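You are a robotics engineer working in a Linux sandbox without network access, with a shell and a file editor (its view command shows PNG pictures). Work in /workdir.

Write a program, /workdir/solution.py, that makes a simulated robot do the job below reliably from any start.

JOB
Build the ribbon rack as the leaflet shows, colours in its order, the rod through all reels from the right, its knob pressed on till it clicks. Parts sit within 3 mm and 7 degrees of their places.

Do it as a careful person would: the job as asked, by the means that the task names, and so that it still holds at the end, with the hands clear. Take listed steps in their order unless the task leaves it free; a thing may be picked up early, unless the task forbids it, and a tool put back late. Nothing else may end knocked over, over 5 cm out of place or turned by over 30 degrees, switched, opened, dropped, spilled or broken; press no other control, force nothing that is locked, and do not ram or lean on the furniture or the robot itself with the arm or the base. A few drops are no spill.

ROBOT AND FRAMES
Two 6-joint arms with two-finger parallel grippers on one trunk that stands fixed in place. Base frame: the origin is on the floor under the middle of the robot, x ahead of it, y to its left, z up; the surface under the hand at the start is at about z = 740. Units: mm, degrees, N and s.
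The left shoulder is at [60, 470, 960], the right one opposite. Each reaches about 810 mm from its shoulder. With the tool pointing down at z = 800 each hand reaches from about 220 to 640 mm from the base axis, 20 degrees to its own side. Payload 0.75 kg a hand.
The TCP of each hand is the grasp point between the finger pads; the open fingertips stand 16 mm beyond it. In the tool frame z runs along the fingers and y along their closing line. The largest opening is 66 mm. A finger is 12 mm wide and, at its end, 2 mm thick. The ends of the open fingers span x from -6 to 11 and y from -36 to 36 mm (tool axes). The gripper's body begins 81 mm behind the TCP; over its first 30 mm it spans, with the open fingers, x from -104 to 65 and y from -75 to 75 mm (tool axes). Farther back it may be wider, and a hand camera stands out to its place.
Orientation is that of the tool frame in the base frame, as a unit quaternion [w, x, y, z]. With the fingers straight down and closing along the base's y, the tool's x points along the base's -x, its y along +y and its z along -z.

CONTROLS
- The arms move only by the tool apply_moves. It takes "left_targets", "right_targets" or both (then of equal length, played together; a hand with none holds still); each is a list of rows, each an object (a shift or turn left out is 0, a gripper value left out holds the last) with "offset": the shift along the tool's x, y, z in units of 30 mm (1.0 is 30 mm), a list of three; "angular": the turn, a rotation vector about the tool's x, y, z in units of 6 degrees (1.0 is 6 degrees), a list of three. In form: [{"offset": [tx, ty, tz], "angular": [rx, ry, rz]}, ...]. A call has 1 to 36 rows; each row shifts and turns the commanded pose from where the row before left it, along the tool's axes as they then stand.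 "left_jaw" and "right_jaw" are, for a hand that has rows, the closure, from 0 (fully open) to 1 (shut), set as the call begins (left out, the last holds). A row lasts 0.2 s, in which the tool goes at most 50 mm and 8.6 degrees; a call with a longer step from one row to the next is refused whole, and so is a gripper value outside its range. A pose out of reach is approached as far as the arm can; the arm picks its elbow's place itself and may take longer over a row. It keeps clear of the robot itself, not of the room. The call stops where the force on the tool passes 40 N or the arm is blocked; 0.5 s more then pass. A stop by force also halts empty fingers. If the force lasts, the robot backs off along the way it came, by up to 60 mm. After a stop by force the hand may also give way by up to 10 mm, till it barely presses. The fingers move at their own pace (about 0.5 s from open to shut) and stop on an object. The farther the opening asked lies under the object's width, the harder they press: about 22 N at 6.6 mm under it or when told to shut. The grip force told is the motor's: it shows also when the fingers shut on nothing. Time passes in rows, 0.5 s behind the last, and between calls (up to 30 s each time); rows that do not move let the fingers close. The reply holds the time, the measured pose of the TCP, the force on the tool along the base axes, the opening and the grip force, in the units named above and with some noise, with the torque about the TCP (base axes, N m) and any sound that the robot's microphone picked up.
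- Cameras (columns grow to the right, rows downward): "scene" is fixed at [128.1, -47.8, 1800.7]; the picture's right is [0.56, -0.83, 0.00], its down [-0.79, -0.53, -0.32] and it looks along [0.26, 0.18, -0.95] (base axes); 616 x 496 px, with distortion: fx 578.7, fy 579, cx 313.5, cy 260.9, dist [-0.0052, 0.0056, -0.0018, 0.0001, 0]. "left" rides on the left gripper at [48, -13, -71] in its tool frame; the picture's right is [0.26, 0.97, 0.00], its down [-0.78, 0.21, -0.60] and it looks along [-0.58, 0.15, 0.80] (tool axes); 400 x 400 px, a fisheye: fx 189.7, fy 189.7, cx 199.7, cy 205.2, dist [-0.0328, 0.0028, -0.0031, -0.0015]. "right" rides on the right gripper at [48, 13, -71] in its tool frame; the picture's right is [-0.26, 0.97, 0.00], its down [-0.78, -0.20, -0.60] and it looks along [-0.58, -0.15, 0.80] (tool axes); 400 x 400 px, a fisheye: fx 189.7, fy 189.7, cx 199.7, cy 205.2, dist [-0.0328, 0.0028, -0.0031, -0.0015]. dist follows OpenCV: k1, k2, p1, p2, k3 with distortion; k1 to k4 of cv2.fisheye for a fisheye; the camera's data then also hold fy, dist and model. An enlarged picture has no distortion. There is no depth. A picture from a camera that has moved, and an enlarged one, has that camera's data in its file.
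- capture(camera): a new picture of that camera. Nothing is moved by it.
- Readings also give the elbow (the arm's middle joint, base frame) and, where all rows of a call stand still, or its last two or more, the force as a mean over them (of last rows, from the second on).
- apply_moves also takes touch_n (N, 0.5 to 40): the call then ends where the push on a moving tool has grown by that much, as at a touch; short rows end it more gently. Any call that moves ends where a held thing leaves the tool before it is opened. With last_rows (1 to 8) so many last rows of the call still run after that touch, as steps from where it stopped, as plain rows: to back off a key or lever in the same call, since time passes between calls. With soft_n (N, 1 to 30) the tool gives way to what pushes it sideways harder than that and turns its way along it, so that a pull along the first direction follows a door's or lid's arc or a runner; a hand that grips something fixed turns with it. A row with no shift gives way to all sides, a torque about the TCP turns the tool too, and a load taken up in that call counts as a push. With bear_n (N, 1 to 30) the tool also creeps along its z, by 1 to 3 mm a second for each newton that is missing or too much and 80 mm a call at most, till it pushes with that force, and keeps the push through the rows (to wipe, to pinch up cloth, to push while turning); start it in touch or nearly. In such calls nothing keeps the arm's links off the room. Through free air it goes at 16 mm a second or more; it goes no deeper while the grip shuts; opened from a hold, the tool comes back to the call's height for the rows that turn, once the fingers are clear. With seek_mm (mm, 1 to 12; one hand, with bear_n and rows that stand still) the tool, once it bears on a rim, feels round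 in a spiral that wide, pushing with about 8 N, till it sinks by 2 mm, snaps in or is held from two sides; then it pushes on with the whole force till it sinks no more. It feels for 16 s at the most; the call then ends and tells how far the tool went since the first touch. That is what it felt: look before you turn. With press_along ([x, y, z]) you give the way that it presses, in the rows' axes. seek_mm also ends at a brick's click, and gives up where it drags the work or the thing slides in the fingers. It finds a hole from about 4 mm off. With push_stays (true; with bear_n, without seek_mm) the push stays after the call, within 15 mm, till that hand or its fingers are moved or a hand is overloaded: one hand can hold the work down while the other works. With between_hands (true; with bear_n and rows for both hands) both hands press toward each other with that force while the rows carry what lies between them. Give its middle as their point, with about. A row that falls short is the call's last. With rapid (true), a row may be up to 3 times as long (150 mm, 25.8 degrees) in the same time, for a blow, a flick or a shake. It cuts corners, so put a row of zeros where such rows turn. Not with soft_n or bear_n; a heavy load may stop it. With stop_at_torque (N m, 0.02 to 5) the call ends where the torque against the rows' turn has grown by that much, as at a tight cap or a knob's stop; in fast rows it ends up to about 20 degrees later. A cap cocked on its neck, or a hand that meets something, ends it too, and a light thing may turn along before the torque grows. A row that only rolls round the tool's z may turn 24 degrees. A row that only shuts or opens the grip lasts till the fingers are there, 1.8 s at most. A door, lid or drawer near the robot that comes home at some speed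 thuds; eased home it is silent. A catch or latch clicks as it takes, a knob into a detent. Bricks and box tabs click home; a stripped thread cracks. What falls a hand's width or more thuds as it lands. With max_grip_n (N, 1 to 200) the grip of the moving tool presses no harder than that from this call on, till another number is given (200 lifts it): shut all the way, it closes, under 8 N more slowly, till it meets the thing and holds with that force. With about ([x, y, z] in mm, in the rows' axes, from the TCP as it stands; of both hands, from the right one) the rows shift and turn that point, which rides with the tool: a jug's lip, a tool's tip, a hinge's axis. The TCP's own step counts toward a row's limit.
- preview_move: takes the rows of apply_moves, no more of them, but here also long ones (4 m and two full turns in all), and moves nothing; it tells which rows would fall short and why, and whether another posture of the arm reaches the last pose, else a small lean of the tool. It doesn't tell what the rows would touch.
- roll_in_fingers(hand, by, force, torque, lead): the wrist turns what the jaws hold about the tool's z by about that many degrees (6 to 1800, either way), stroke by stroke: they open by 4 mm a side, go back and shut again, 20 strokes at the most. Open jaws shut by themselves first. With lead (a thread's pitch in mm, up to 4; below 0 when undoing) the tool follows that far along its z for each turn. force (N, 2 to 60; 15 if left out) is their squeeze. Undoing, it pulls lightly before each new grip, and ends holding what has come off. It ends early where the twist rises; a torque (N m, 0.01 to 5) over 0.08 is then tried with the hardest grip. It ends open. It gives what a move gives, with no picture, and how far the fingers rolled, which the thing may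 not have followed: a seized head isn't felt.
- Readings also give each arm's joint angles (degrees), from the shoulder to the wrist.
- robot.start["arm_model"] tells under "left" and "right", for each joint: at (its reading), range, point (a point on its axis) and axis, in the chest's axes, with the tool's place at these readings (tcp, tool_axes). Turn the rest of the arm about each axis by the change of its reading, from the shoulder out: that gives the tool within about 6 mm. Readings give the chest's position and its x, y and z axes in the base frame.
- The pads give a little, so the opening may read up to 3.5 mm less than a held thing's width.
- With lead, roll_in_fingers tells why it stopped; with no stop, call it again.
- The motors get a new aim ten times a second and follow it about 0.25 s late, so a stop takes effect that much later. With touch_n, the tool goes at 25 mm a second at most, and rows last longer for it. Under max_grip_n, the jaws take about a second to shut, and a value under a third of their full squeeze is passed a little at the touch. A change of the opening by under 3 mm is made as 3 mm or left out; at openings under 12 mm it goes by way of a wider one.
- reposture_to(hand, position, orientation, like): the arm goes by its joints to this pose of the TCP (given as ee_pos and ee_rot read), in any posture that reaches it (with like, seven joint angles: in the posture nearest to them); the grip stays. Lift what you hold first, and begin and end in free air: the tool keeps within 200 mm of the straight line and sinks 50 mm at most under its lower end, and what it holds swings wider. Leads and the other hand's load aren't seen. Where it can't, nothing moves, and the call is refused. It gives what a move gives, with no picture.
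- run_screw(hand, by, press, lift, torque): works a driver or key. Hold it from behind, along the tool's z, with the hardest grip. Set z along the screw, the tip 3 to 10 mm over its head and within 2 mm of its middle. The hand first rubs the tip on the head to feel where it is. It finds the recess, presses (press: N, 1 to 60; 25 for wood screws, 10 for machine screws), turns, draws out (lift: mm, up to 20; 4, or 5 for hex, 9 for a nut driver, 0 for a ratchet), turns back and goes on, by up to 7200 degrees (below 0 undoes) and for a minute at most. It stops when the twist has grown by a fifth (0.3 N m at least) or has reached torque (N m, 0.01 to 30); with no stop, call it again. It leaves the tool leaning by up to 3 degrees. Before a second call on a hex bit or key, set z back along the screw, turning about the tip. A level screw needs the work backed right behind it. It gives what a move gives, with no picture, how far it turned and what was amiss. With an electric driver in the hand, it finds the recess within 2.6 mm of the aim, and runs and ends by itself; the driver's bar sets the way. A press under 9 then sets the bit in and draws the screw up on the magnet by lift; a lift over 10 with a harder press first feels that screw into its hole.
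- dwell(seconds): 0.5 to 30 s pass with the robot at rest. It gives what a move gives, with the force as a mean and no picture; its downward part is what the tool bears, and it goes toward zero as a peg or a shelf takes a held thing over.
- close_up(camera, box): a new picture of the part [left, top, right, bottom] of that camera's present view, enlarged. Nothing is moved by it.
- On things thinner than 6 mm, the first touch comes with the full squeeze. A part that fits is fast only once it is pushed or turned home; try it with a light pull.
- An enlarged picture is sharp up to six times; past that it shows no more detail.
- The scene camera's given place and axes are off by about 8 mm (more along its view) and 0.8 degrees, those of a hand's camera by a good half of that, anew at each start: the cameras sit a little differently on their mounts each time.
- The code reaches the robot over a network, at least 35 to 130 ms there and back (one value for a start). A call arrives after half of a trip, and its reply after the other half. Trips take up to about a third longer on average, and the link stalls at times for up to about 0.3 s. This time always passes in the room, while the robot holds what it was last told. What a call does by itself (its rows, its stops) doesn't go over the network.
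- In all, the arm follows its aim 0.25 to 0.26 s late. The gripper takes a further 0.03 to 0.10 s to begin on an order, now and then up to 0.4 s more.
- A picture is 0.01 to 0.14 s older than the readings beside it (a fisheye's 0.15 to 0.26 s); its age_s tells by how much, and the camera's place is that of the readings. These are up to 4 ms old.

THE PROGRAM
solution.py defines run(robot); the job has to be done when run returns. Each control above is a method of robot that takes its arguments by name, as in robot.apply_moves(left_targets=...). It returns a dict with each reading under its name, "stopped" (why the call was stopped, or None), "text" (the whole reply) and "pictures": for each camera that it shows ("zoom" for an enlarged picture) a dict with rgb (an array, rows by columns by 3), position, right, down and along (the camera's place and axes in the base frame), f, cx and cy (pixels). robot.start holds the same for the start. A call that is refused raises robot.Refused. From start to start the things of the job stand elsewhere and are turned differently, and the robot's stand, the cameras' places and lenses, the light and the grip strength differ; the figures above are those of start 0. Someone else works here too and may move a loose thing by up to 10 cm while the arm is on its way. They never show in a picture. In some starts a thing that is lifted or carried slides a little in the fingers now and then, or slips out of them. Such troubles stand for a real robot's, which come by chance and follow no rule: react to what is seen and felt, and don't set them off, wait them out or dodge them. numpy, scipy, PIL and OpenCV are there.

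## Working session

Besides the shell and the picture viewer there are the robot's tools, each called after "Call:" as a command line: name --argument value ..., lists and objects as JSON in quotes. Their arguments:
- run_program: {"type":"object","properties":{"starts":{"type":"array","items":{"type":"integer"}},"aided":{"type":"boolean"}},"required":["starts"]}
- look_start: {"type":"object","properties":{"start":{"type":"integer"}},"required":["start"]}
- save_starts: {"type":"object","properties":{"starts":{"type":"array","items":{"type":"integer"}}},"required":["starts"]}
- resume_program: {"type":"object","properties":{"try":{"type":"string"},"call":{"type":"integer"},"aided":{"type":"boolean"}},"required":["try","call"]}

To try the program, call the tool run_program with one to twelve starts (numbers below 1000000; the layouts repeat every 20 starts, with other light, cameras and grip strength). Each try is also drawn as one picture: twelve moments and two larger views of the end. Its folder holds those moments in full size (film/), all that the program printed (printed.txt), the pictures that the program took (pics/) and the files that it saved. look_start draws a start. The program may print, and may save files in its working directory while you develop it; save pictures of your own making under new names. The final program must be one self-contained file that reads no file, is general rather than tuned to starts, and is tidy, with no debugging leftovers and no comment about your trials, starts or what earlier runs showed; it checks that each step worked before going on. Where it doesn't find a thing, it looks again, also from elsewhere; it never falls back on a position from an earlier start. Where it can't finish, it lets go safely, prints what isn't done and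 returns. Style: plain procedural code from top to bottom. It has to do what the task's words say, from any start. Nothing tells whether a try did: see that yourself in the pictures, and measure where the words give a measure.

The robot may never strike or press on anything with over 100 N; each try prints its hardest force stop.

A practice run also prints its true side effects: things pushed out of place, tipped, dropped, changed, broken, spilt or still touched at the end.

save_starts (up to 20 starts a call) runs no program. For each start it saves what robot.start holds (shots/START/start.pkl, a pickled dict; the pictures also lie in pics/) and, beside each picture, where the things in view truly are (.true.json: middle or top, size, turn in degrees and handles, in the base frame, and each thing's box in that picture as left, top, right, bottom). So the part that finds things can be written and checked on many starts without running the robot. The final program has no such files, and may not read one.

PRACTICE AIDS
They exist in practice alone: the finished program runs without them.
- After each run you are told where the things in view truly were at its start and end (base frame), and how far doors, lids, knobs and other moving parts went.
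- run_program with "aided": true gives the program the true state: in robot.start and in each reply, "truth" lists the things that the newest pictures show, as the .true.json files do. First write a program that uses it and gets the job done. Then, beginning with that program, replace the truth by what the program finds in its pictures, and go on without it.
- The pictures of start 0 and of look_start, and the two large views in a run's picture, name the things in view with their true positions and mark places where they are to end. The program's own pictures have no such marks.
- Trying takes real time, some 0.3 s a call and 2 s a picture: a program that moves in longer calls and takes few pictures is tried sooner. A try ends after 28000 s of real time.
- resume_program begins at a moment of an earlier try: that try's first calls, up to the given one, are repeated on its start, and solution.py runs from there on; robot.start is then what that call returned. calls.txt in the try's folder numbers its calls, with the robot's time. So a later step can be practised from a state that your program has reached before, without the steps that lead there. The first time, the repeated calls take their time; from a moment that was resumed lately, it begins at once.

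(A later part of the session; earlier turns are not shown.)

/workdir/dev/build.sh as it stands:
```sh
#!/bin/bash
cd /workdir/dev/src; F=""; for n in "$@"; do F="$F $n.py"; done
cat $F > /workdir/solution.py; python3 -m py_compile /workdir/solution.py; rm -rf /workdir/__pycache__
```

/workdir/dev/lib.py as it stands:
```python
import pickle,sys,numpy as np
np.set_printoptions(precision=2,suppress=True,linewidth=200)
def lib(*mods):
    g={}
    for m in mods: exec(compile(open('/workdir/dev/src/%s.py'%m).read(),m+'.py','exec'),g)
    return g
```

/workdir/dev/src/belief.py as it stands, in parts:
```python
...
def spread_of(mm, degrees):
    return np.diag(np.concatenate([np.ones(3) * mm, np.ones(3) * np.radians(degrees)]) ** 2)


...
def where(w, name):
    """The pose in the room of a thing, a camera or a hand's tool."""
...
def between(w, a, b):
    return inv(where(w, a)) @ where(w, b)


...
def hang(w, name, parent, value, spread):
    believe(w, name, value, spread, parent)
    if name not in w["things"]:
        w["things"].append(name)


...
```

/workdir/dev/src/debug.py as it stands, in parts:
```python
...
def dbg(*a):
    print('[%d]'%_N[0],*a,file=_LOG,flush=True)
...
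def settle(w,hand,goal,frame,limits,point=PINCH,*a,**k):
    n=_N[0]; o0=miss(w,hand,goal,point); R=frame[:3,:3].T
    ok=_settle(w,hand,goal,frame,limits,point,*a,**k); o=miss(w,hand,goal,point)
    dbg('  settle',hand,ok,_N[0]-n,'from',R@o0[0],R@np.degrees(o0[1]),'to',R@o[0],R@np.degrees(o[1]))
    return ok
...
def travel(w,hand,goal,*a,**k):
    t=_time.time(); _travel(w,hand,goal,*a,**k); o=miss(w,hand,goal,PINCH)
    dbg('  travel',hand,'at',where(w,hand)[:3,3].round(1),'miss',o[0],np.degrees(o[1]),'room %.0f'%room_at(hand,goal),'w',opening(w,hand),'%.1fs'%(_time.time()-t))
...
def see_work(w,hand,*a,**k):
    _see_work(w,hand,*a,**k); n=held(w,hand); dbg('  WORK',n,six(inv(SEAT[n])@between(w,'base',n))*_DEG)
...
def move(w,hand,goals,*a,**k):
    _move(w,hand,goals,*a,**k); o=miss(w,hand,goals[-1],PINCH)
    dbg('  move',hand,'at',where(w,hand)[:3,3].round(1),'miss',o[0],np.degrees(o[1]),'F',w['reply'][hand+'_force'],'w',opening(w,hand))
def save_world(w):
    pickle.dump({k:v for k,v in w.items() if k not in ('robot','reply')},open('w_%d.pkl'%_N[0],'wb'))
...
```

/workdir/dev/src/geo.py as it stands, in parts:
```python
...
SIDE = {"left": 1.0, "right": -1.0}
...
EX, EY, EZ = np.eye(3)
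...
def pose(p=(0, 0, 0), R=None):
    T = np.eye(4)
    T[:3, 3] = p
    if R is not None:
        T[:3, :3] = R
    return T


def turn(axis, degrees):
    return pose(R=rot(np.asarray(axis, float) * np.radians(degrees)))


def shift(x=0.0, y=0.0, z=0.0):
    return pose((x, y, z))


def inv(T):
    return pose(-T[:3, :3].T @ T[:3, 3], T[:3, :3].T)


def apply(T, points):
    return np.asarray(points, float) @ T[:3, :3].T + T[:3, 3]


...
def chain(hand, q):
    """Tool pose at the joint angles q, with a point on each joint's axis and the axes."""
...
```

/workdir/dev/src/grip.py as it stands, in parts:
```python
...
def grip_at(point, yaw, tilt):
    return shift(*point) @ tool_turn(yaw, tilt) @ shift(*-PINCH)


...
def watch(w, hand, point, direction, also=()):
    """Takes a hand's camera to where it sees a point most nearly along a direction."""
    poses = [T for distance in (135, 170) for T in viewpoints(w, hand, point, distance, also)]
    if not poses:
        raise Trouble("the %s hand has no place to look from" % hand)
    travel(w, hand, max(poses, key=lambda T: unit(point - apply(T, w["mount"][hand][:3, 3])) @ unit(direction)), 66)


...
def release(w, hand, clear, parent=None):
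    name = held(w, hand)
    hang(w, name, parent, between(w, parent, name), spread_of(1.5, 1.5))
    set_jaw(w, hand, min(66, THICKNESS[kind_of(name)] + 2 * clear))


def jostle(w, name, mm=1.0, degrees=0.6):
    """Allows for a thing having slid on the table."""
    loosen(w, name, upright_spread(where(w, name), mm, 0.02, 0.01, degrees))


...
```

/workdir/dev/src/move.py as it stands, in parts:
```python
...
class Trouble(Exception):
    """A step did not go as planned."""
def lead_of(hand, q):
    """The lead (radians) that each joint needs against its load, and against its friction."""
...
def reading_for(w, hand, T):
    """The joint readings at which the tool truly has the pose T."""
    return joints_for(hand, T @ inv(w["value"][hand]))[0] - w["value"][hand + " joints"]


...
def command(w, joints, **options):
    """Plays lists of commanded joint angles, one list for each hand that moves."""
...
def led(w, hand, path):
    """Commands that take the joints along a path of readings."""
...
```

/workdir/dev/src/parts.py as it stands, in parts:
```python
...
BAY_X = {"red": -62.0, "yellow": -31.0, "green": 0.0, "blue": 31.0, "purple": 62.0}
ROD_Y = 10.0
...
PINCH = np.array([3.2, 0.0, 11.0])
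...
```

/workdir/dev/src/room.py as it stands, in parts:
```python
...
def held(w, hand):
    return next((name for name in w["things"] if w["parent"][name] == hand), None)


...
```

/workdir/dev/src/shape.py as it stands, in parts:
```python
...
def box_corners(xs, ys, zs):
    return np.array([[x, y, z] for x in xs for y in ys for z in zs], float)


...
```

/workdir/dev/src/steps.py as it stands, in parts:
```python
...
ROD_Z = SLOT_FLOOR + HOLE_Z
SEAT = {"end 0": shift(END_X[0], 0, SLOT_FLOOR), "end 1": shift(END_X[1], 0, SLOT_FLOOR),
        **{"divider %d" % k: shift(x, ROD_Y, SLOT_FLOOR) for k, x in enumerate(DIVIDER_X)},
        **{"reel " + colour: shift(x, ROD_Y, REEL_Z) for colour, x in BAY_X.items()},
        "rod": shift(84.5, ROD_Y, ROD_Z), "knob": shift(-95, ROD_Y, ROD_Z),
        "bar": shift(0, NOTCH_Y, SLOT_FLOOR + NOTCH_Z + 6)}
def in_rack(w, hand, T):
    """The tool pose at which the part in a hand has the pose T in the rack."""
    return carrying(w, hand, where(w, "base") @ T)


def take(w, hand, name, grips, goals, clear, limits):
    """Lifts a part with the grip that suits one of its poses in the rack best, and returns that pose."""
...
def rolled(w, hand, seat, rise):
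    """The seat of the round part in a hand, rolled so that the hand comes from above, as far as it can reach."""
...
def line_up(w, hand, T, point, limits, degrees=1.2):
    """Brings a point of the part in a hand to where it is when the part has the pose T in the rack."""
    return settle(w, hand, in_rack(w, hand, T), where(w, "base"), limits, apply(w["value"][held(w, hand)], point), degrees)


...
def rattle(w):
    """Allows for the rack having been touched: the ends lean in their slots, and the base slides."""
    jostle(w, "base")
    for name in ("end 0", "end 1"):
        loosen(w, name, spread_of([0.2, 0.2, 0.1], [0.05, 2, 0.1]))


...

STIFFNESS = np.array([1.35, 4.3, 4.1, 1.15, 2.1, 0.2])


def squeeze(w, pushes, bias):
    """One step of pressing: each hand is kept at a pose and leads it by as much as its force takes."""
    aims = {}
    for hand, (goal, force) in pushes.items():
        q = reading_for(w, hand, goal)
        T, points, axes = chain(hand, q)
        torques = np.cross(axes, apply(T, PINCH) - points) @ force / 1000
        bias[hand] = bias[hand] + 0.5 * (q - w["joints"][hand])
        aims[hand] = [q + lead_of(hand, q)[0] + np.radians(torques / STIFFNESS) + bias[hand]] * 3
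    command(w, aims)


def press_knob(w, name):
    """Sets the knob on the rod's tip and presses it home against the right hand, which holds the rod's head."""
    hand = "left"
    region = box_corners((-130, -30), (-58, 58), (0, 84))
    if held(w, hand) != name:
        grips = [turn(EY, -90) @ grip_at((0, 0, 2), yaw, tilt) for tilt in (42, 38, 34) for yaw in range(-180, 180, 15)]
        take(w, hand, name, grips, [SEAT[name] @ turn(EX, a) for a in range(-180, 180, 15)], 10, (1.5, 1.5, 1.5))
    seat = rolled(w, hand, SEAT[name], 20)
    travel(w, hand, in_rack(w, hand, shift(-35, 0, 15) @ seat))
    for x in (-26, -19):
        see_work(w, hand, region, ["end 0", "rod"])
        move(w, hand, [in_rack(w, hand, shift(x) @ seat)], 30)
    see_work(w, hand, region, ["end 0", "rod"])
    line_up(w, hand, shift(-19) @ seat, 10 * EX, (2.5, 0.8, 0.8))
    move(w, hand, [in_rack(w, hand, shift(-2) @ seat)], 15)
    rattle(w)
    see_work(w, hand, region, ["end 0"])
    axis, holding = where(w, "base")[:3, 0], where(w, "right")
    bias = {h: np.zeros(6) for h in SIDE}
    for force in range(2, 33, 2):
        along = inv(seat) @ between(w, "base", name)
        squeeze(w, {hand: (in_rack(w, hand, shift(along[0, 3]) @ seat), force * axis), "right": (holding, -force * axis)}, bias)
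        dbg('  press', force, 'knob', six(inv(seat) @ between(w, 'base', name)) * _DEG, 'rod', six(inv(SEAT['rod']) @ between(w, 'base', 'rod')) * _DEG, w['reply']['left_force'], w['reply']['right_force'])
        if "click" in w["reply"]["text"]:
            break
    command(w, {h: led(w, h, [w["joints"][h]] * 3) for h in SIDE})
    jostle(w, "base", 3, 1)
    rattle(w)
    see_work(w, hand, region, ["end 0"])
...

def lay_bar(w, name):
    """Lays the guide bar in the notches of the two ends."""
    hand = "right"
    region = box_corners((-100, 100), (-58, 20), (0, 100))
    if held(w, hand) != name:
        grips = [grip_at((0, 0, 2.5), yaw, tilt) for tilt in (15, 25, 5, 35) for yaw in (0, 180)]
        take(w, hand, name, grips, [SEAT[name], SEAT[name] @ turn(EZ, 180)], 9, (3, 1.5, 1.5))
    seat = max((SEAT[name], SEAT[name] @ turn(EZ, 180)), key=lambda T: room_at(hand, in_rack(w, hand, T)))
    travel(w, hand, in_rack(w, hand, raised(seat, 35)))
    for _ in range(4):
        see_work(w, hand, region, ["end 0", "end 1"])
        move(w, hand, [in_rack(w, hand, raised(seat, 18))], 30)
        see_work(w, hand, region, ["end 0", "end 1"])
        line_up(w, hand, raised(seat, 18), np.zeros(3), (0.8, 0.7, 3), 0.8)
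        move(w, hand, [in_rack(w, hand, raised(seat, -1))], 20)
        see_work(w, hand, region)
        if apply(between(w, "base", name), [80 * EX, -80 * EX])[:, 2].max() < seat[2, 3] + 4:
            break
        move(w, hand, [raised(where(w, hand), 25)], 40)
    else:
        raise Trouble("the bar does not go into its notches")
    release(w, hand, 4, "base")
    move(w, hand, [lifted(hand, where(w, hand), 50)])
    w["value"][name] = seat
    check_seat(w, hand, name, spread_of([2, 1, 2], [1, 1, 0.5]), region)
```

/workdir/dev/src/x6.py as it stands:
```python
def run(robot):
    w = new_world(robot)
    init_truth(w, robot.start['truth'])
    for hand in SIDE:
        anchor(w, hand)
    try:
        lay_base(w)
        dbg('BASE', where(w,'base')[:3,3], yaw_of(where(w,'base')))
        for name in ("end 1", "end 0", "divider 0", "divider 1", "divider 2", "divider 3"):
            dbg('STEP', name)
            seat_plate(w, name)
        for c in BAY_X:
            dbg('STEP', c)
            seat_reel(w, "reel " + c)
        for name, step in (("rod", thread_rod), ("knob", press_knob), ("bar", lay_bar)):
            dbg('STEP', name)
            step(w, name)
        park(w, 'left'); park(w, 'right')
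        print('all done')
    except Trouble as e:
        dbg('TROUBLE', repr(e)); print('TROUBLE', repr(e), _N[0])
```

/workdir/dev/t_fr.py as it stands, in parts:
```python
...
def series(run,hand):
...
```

```bash
cd /workdir; for r in 018_start8 019_start15; do cut -c1-200 runs/$r/log.txt | sed -n '/STEP knob/,$p' | grep -v "match.*base" | tail -36; done; cd dev;  python3 - <<'E'
from t_fr import *
for run in ('018_start8','019_start15'):
  for h in ('left','right'):
    for s in series(run,h)[-5:]: print(h,s['k'],'lead',s['lead'],'tau',s['tau'])
E
```

```text
[67]   move left at [226.9 -81.7 791.5] miss [ 1.01 -1.09  0.86] [-0.05 -0.09 -0.23] F [2.1, -5.4, -2.7] w 22.5
[69]   travel left at [506.8 153.5 813.9] miss [-0.8   1.16 -0.66] [0.41 0.04 0.23] room 49 w 22.5 46.7s
[70]   match left knob n 86 m 0.66 odd 1.9 chg [-0.36 -0.78 -0.18 -0.01 -0.26  0.23] sd [0.12 0.23 0.3  0.68 0.37 0.36] 0.0s
[70]   match left end 0 n 227 m 0.62 odd 2.9 chg [ 0.3  -0.26  0.38 -0.17  0.07 -0.14] sd [0.22 0.14 0.14 0.16 0.19 0.13] 0.0s
[70]   match left rod n 28 m 0.66 odd 3.9 chg [-1.77 -1.54  0.45 -0.01  0.97  0.58] sd [0.43 1.31 1.24 1.05 0.45 0.42] 0.0s
[70]   WORK knob [-33.76   1.76  15.19  31.98  -0.25  -0.13]
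[71]   move left at [503.2 146.3 797.6] miss [-0.57 -0.75  1.14] [ 0.4  -0.18  0.04] F [-0.3, 0.5, 0.3] w 22.5
[72]   match left knob n 87 m 0.65 odd 0.2 chg [ 0.08 -0.15 -0.21 -0.   -0.05  0.06] sd [0.14 0.25 0.34 0.8  0.43 0.4 ] 0.0s
[72]   match left end 0 n 223 m 0.62 odd 1.9 chg [ 0.36 -0.07  0.1  -0.08  0.01 -0.06] sd [0.2  0.12 0.11 0.14 0.17 0.12] 0.0s
[72]   match left rod n 28 m 0.62 odd 0.1 chg [-0.03 -0.14 -0.05  0.    0.04  0.01] sd [0.4  1.26 1.24 1.05 0.44 0.41] 0.0s
[72]   WORK knob [-25.69   0.4   -0.55  31.95  -0.35   0.14]
[73]   move left at [499.9 140.7 796.7] miss [ 0.46 -1.59  2.34] [-0.2  -0.37  0.03] F [3.3, -1.7, -2.5] w 22.5
[74]   match left knob n 84 m 0.68 odd 0.2 chg [ 0.05 -0.18 -0.12 -0.01  0.09 -0.03] sd [0.15 0.26 0.35 0.91 0.45 0.41] 0.0s
[74]   match left end 0 n 223 m 0.63 odd 2.4 chg [ 0.11  0.1   0.35 -0.06  0.07 -0.06] sd [0.18 0.12 0.11 0.14 0.15 0.11] 0.0s
[74]   match left rod n 13 m 0.77 odd 0.1 chg [-0.06 -0.03 -0.02  0.   -0.01  0.03] sd [0.4  1.24 1.23 1.05 0.44 0.41] 0.0s
[74]   WORK knob [-19.13  -1.16  -2.2   31.57   0.16  -0.07]
[82]   settle left False 8 from [0.13 1.16 2.23] [ 0.43 -0.17  0.03] to [-0.79  0.83  0.36] [ 0.09 -0.12  0.14]
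[83]   move left at [495.9 126.  799.2] miss [-0.88 -2.97  0.04] [-0.14 -0.03 -0.  ] F [-3.0, 2.8, 0.9] w 22.5
[84]   match left knob n 87 m 0.55 odd 0.5 chg [-0.05  0.3   0.3   0.02 -0.12  0.05] sd [0.15 0.28 0.38 1.   0.47 0.43] 0.0s
[84]   match left end 0 n 220 m 0.64 odd 0.6 chg [-0.1   0.08  0.13 -0.1   0.81 -0.03] sd [0.21 0.13 0.12 0.15 0.19 0.11] 0.1s
[84]   WORK knob [-4.74  0.22  0.96 31.98  0.03  0.09]
[85]   press 2 knob [-4.93  0.79  0.14  0.18  0.05  0.15] rod [-3.72  1.66  0.84 -0.13 -0.08  0.34] [4.1, 0.9, 0.0] [-0.7, -1.4, 0.5]
[86]   press 4 knob [-4.99  0.68  0.21  0.18  0.04  0.15] rod [-3.64  1.72  0.87  0.03 -0.05  0.31] [1.3, 2.5, -0.9] [-2.8, -4.4, -0.6]
[87]   press 6 knob [-5.01  0.34  0.55  0.07 -0.07  0.06] rod [-3.61  2.14  1.01  0.22  0.12  0.53] [1.6, 5.8, 0.3] [-0.6, -5.7, -1.3]
[88]   press 8 knob [-4.94  0.36  0.53  0.09 -0.07 -0.02] rod [-3.73  1.96  1.08  0.06  0.09  0.56] [-0.1, 7.2, -0.1] [-2.0, -7.8, -1.0]
[89]   press 10 knob [-4.67 -0.56  1.33 -0.36 -0.06 -0.03] rod [-3.87  1.7   1.21  0.14  0.2   0.61] [1.2, 9.5, -0.9] [-4.8, -11.0, -1.2]
[90]   press 12 knob [-4.68 -0.21  1.05 -0.21 -0.03 -0.26] rod [-4.01  1.81  1.22  0.19  0.14  0.44] [2.6, 12.3, -0.2] [-5.2, -11.3, -0.8]
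[91]   press 14 knob [-4.46  0.42  0.31  0.13 -0.02 -0.23] rod [-4.35  1.63  1.31  0.06  0.04  0.14] [3.9, 13.0, -0.4] [-5.1, -14.9, -1.2]
[92] TEXT ['heard: snap']
[92]   press 16 knob [-3.74  0.37  0.6   0.01 -0.04 -0.08] rod [-4.5   1.47  1.41  0.06  0.05  0.14] [6.3, 14.3, 1.5] [-7.5, -16.6, -1.8]
[93]   press 18 knob [-3.64  0.4   0.58  0.01 -0.04 -0.08] rod [-4.49  1.45  1.61 -0.02  0.13  0.21] [3.6, 17.5, 0.5] [-7.3, -17.4, -1.2]
[94] STOPPED stopped in row 3 (left hand): the arm was blocked; the commanded pose is now the measured one
[94] TEXT ['stops so far: 1']
[95] TEXT ['stops so far: 1']
[96] TEXT ['stops so far: 1']
[96] TROUBLE Trouble('stopped in row 3 (left hand): the arm was blocked; the commanded pose is now the measured one')
[73]   travel left at [502.7 174.9 811.6] miss [-2.02 -1.09  0.13] [ 0.38  0.   -0.15] room 62 w 22.8 20.3s
[74]   match left knob n 93 m 0.67 odd 12.4 chg [-0.1  -1.97 -0.15 -0.01  0.6  -0.04] sd [0.11 0.11 0.34 0.68 0.35 0.32] 0.0s
[74]   match left end 0 n 226 m 0.58 odd 6.6 chg [ 0.63 -0.14  0.52 -0.2   0.08 -0.3 ] sd [0.21 0.14 0.13 0.16 0.17 0.13] 0.0s
[74]   match left rod n 24 m 0.60 odd 0.2 chg [-0.   -0.41  0.01 -0.    0.27  0.21] sd [0.3  1.32 1.25 1.05 0.42 0.42] 0.0s
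[74]   WORK knob [ -37.3     0.13   14.86 -179.55    0.14   -1.11]
[75]   move left at [500.  164.8 796.7] miss [-1.32 -0.43  0.09] [ 0.28  0.25 -0.11] F [-2.7, 1.6, 2.2] w 22.6
[76]   match left knob n 92 m 0.67 odd 0.7 chg [ 0.04 -0.23  0.05 -0.01  0.04  0.04] sd [0.12 0.12 0.37 0.8  0.42 0.35] 0.3s
[76]   match left end 0 n 227 m 0.61 odd 3.1 chg [ 0.45 -0.1   0.11 -0.06  0.01 -0.15] sd [0.18 0.12 0.11 0.14 0.15 0.12] 0.0s
[76]   match left rod n 24 m 0.55 odd 0.3 chg [ 0.07 -0.17  0.03 -0.    0.05  0.01] sd [0.28 1.3  1.24 1.05 0.41 0.42] 0.0s
[76]   WORK knob [ -25.78    0.36    0.45 -179.75   -0.11   -0.28]
[77]   move left at [497.1 158.1 796.3] miss [ 0.11 -0.52  0.52] [0.11 0.27 0.04] F [-2.2, 0.5, 1.3] w 22.6
[78]   match left knob n 91 m 0.66 odd 0.1 chg [-0.06 -0.05 -0.18 -0.    0.09  0.04] sd [0.13 0.12 0.39 0.91 0.44 0.36] 0.3s
[78]   match left end 0 n 227 m 0.62 odd 1.5 chg [ 0.22 -0.05  0.12 -0.1  -0.01 -0.12] sd [0.17 0.12 0.1  0.13 0.14 0.11] 0.0s
[78]   match left rod n 14 m 0.60 odd 0.2 chg [-0.05 -0.05 -0.03  0.   -0.    0.04] sd [0.3  1.29 1.24 1.05 0.42 0.42] 0.0s
[78]   WORK knob [ -18.52   -0.95   -0.13 -179.78    0.12   -0.07]
[84]   settle left True 6 from [-0.48  0.96  0.12] [-0.23  0.05  0.08] to [-1.91  0.28  0.73] [-0.12 -0.39  0.15]
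[85]   move left at [493.5 142.  797.1] miss [ 0.07 -1.02 -0.37] [-0.34  0.1  -0.22] F [-2.7, 0.8, 1.9] w 22.6
[86]   match left knob n 74 m 0.61 odd 0.6 chg [ 0.04 -0.06  0.5  -0.01 -0.24 -0.16] sd [0.15 0.15 0.57 1.   0.49 0.38] 0.0s
[86]   match left end 0 n 221 m 0.65 odd 0.9 chg [ 0.05 -0.15  0.01 -0.09  1.42 -0.02] sd [0.21 0.13 0.11 0.14 0.18 0.1 ] 0.1s
[86]   WORK knob [  -2.39   -1.5     0.39 -179.96   -0.56    0.84]
[87]   press 2 knob [-2.    0.34 -0.54 -0.    0.12  0.13] rod [ 0.41 -1.6  -0.58  0.08 -0.12  0.09] [-0.5, 2.6, -1.2] [2.5, 0.3, -0.4]
[88]   press 4 knob [-2.13  0.24 -0.64 -0.07  0.12 -0.02] rod [ 0.58 -2.06 -1.25 -0.06 -0.04 -0.13] [-0.5, 3.4, -0.7] [1.2, -1.1, -1.4]
[89]   press 6 knob [-2.01  0.07 -0.85  0.16  0.23  0.04] rod [ 0.73 -2.1  -1.39  0.01 -0.13 -0.23] [-0.3, 5.1, -2.1] [-1.0, -5.7, -1.3]
[90]   press 8 knob [-2.   -0.02 -0.96  0.05  0.21  0.02] rod [ 0.73 -2.09 -1.29 -0.   -0.11 -0.32] [-0.2, 7.0, -1.0] [-1.0, -7.3, -1.4]
[91]   press 10 knob [-2.11 -0.21 -0.97 -0.2   0.23 -0.14] rod [ 0.63 -2.11 -1.09 -0.   -0.11 -0.32] [-0.8, 9.8, -0.5] [-2.0, -10.1, -2.2]
[92]   press 12 knob [-2.22 -0.27 -0.95 -0.11  0.11 -0.1 ] rod [ 0.67 -2.34 -0.87 -0.18 -0.15 -0.35] [0.9, 10.4, -0.7] [-3.1, -11.7, -1.7]
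[93]   press 14 knob [-1.94 -0.33 -1.04  0.13  0.1   0.06] rod [ 1.06 -0.6  -0.42  0.34 -0.16  0.03] [0.3, 14.2, -0.1] [-1.2, -12.9, -3.1]
[94]   press 16 knob [-2.03 -1.56 -0.85  0.27  0.07 -0.01] rod [ 0.97 -0.58 -0.33  0.27 -0.17 -0.29] [2.4, 15.0, 0.0] [-3.6, -14.6, -2.2]
[95] TEXT ['heard: snap']
[95]   press 18 knob [-1.59 -1.46 -0.86  0.27  0.07 -0.01] rod [ 0.54 -0.86  0.03  0.14  0.08 -0.35] [2.7, 15.9, 0.3] [-1.9, -15.2, -2.7]
[96]   press 20 knob [-1.4  -0.82 -0.3   0.43 -0.01 -0.02] rod [ 0.57 -1.45  0.13 -0.15 -0.13 -0.27] [5.4, 17.1, -0.4] [-4.6, -19.9, -3.6]
[97] STOPPED stopped in row 3 (left hand): the arm was blocked; the commanded pose is now the measured one
[97] TEXT ['stops so far: 1']
[98] TEXT ['stops so far: 1']
[99] TEXT ['stops so far: 1']
[99] TROUBLE Trouble('stopped in row 3 (left hand): the arm was blocked; the commanded pose is now the measured one')
left 90 lead [-4.8   0.32 -0.13 -1.18  0.12  0.33] tau [-6.43 -0.49 -0.76 -1.38  0.64  0.01]
left 91 lead [-5.57  0.3  -0.06 -1.36  0.29  0.19] tau [-7.14 -0.41 -0.49 -1.53  0.94 -0.08]
left 92 lead [-6.32  0.33 -0.07 -1.5   0.33  0.29] tau [-8.58  0.88  0.54 -1.21  1.25 -0.04]
left 93 lead [-7.19  0.36 -0.05 -1.73  0.3   0.28] tau [-9.14 -0.22 -0.83 -1.81  0.89 -0.02]
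left 94 lead [-8.03  0.43 -0.1  -2.05  0.38  0.23] tau [-0.08 -0.57 -0.87 -0.19 -0.43  0.03]
right 90 lead [ 2.19 -0.26 -1.06  0.97 -0.84  0.58] tau [ 2.08 -2.34 -4.47  0.91 -1.96  0.1 ]
right 91 lead [ 2.46 -0.34 -1.1   1.39 -1.06  0.05] tau [ 3.56 -2.89 -5.4   1.26 -2.17  0.05]
right 92 lead [ 2.75 -0.39 -1.21  1.71 -1.21 -0.25] tau [ 3.31 -3.75 -6.71  1.26 -2.82 -0.03]
right 93 lead [ 3.1  -0.42 -1.34  1.76 -1.39 -0.21] tau [ 3.6  -3.4  -6.58  1.47 -2.73  0.11]
right 94 lead [ 3.47 -0.54 -1.35  1.78 -1.86 -0.12] tau [-0.26 -1.   -1.18 -0.01 -0.42 -0.03]
left 93 lead [-5.    0.42 -0.65 -1.11  0.23 -0.09] tau [-6.07 -0.93 -1.72 -1.84  0.15  0.01]
left 94 lead [-5.77  0.32 -0.45 -1.32  0.29 -0.16] tau [-7.09 -0.63 -1.19 -1.86  0.52 -0.  ]
left 95 lead [-6.44  0.28 -0.34 -1.48  0.37 -0.16] tau [-7.53 -0.51 -1.16 -1.89  0.48 -0.01]
left 96 lead [-7.15  0.37 -0.61 -1.57  0.69 -0.53] tau [-8.79 -0.58 -0.74 -2.1   0.95 -0.07]
left 97 lead [-7.75  0.39 -0.62 -1.71  0.63 -0.42] tau [-0.19  0.09  0.18  0.01  0.15  0.03]
right 93 lead [ 3.13 -0.49 -1.29  1.07 -0.47  0.24] tau [ 4.49 -3.59 -4.61  1.5  -1.68  0.03]
right 94 lead [ 3.57 -0.52 -1.47  1.44 -0.48 -0.1 ] tau [ 4.14 -3.36 -5.15  1.36 -2.04  0.01]
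right 95 lead [ 4.05 -0.52 -1.73  1.32 -0.4   0.06] tau [ 5.13 -3.51 -5.02  1.64 -1.77  0.02]
right 96 lead [ 4.53 -0.62 -1.67  1.47 -0.91 -0.07] tau [ 5.84 -4.79 -7.03  1.96 -2.63 -0.  ]
right 97 lead [ 5.06 -0.58 -1.96  1.24 -1.01  0.39] tau [-0.2  -1.31 -0.67  0.1  -0.12 -0.01]
```

```bash
cd /workdir/dev/src; python3 - <<'E'
s=open('steps.py').read()
a=s.index("def squeeze(w"); b=s.index("def lay_bar")
new='''def squeeze(w, pushes, bias):
    """One step of pressing: each hand is kept at a pose and leads it by as much as its force takes.
    Tells whether the arms could press harder."""
    aims, spare = {}, True
    for hand, (goal, force) in pushes.items():
        q = reading_for(w, hand, goal)
        T, points, axes = chain(hand, q)
        lead = np.radians(np.cross(axes, apply(T, PINCH) - points) @ force / 1000 / STIFFNESS)
        bias[hand] = bias[hand] + 0.5 * (q - w["joints"][hand])
        share = min(1, MOST_LEAD / np.abs(lead + bias[hand] + q - w["joints"][hand]).max())
        aims[hand] = [q + lead_of(hand, q)[0] + share * lead + bias[hand]] * 3
        spare = spare and share > 0.85
    command(w, aims)
    return spare


def press_knob(w, name):
    """Sets the knob on the rod's tip and presses it home against the right hand, which holds the rod's head."""
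    hand = "left"
    region = box_corners((-130, -30), (-58, 58), (0, 84))
    if held(w, hand) != name:
        grips = [turn(EY, -90) @ grip_at((0, 0, 2), yaw, tilt) for tilt in (42, 38, 34) for yaw in range(-180, 180, 15)]
        take(w, hand, name, grips, [SEAT[name] @ turn(EX, a) for a in range(-180, 180, 15)], 10, (1.5, 1.5, 1.5))
    seat = rolled(w, hand, SEAT[name], 20)
    travel(w, hand, in_rack(w, hand, shift(-35, 0, 15) @ seat))
    for x in (-26, -19):
        see_work(w, hand, region, ["end 0", "rod"])
        move(w, hand, [in_rack(w, hand, shift(x) @ seat)], 30)
    see_work(w, hand, region, ["end 0", "rod"])
    line_up(w, hand, shift(-19) @ seat, 10 * EX, (2.5, 0.9, 0.9))
    move(w, hand, [in_rack(w, hand, shift(-2) @ seat)], 15)
    rattle(w)
    see_work(w, hand, region, ["end 0"])
    axis, holding = where(w, "base")[:3, 0], where(w, "right")
    bias = {h: np.zeros(6) for h in SIDE}
    for force in range(2, 29, 2):
        along = between(w, "base", name)[0, 3] - seat[0, 3]
        pushes = {hand: (in_rack(w, hand, shift(along) @ seat), force * axis), "right": (holding, -force * axis)}
        spare = squeeze(w, pushes, bias)
        clicked = any(sound in w["reply"]["text"] for sound in ("snap", "click"))
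        if clicked or not spare:
            break
    command(w, {h: led(w, h, [w["joints"][h]] * 3) for h in SIDE})
    if not clicked:
        raise Trouble("the knob does not click home")
    release(w, hand, 8, "base")
    hang(w, name, "rod", inv(SEAT["rod"]) @ SEAT[name], spread_of([0.2, 0.5, 0.5], [0.01, 1, 1]))
    move(w, hand, [where(w, hand) @ shift(z=-30)])


def centre_rod(w):
    """The rod drags the reels and tips the plates. It is run to the left stop, where all lie the same
    way, and then drawn back to the middle."""
    base, reels = where(w, "base"), ["reel " + colour for colour in BAY_X]
    region = box_corners((-110, 100), (-58, 58), (0, 84))
    watch(w, "left", apply(base, (-30, ROD_Y, ROD_Z)), base[:3, :3] @ [0.1, 1, -1.5])
    for x in (-3.5, 0.3, 0.3, None):
        jostle(w, "base", 2, 0.7)
        rattle(w)
        for name in reels:
            hang(w, name, "base", SEAT[name], spread_of([2, 0.7, 0.7], [0.01, 1.5, 1.5]))
        see_work(w, "right", region, ["knob", "end 0", "end 1"] + reels, "left")
        if x is not None:
            step = x + SEAT["knob"][0, 3] - between(w, "base", "knob")[0, 3]
            settle(w, "right", pose(step * base[:3, 0]) @ where(w, "right"), base, (0.6, 3, 3), degrees=3, tries=5)
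    release(w, "right", 8, "base")
    move(w, "right", [where(w, "right") @ shift(z=-30)])


'''
s=s[:a]+new+s[b:]
s=s.replace("STIFFNESS = np.array([1.35, 4.3, 4.1, 1.15, 2.1, 0.2])","STIFFNESS = np.array([1.35, 4.3, 4.1, 1.15, 2.1, 0.2])\nMOST_LEAD = np.radians(7.1)")
open('steps.py','w').write(s)
s=open('debug.py').read()
s=s.replace("def save_world(w):",'''_squeeze=squeeze
def squeeze(w,pushes,bias):
    r=_squeeze(w,pushes,bias); dbg('  press %.0f'%np.linalg.norm(pushes['left'][1]),r,'knob',(between(w,'base','knob')-SEAT['knob'])[:3,3],'rod',(between(w,'base','rod')-SEAT['rod'])[:3,3],w['reply']['left_mean force'],w['reply']['right_mean force']); return r
_centre_rod=centre_rod
def centre_rod(w):
    _centre_rod(w); dbg('  CENTRED',{n:round(float((between(w,'base',n)-SEAT[n])[0,3]),1) for n in list(SEAT)[:13]})
def save_world(w):''')
open('debug.py','w').write(s)
s=open('x6.py').read()
s=s.replace('''("knob", press_knob), ("bar"''','''("knob", press_knob), ("centre", lambda w,n: centre_rod(w)), ("bar"''')
s=s.replace("            dbg('STEP', name)\n","            dbg('STEP', name); save_world(w)\n").replace("dbg('STEP', c)","dbg('STEP', c); save_world(w)")
open('x6.py','w').write(s)
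E
cat x6.py; ../build.sh geo shape parts fit belief room move grip site truth steps x6 debug
```

```text
def run(robot):
    w = new_world(robot)
    init_truth(w, robot.start['truth'])
    for hand in SIDE:
        anchor(w, hand)
    try:
        lay_base(w)
        dbg('BASE', where(w,'base')[:3,3], yaw_of(where(w,'base')))
        for name in ("end 1", "end 0", "divider 0", "divider 1", "divider 2", "divider 3"):
            dbg('STEP', name); save_world(w)
            seat_plate(w, name)
        for c in BAY_X:
            dbg('STEP', c); save_world(w)
            seat_reel(w, "reel " + c)
        for name, step in (("rod", thread_rod), ("knob", press_knob), ("centre", lambda w,n: centre_rod(w)), ("bar", lay_bar)):
            dbg('STEP', name); save_world(w)
            step(w, name)
        park(w, 'left'); park(w, 'right')
        print('all done')
    except Trouble as e:
        dbg('TROUBLE', repr(e)); print('TROUBLE', repr(e), _N[0])
```

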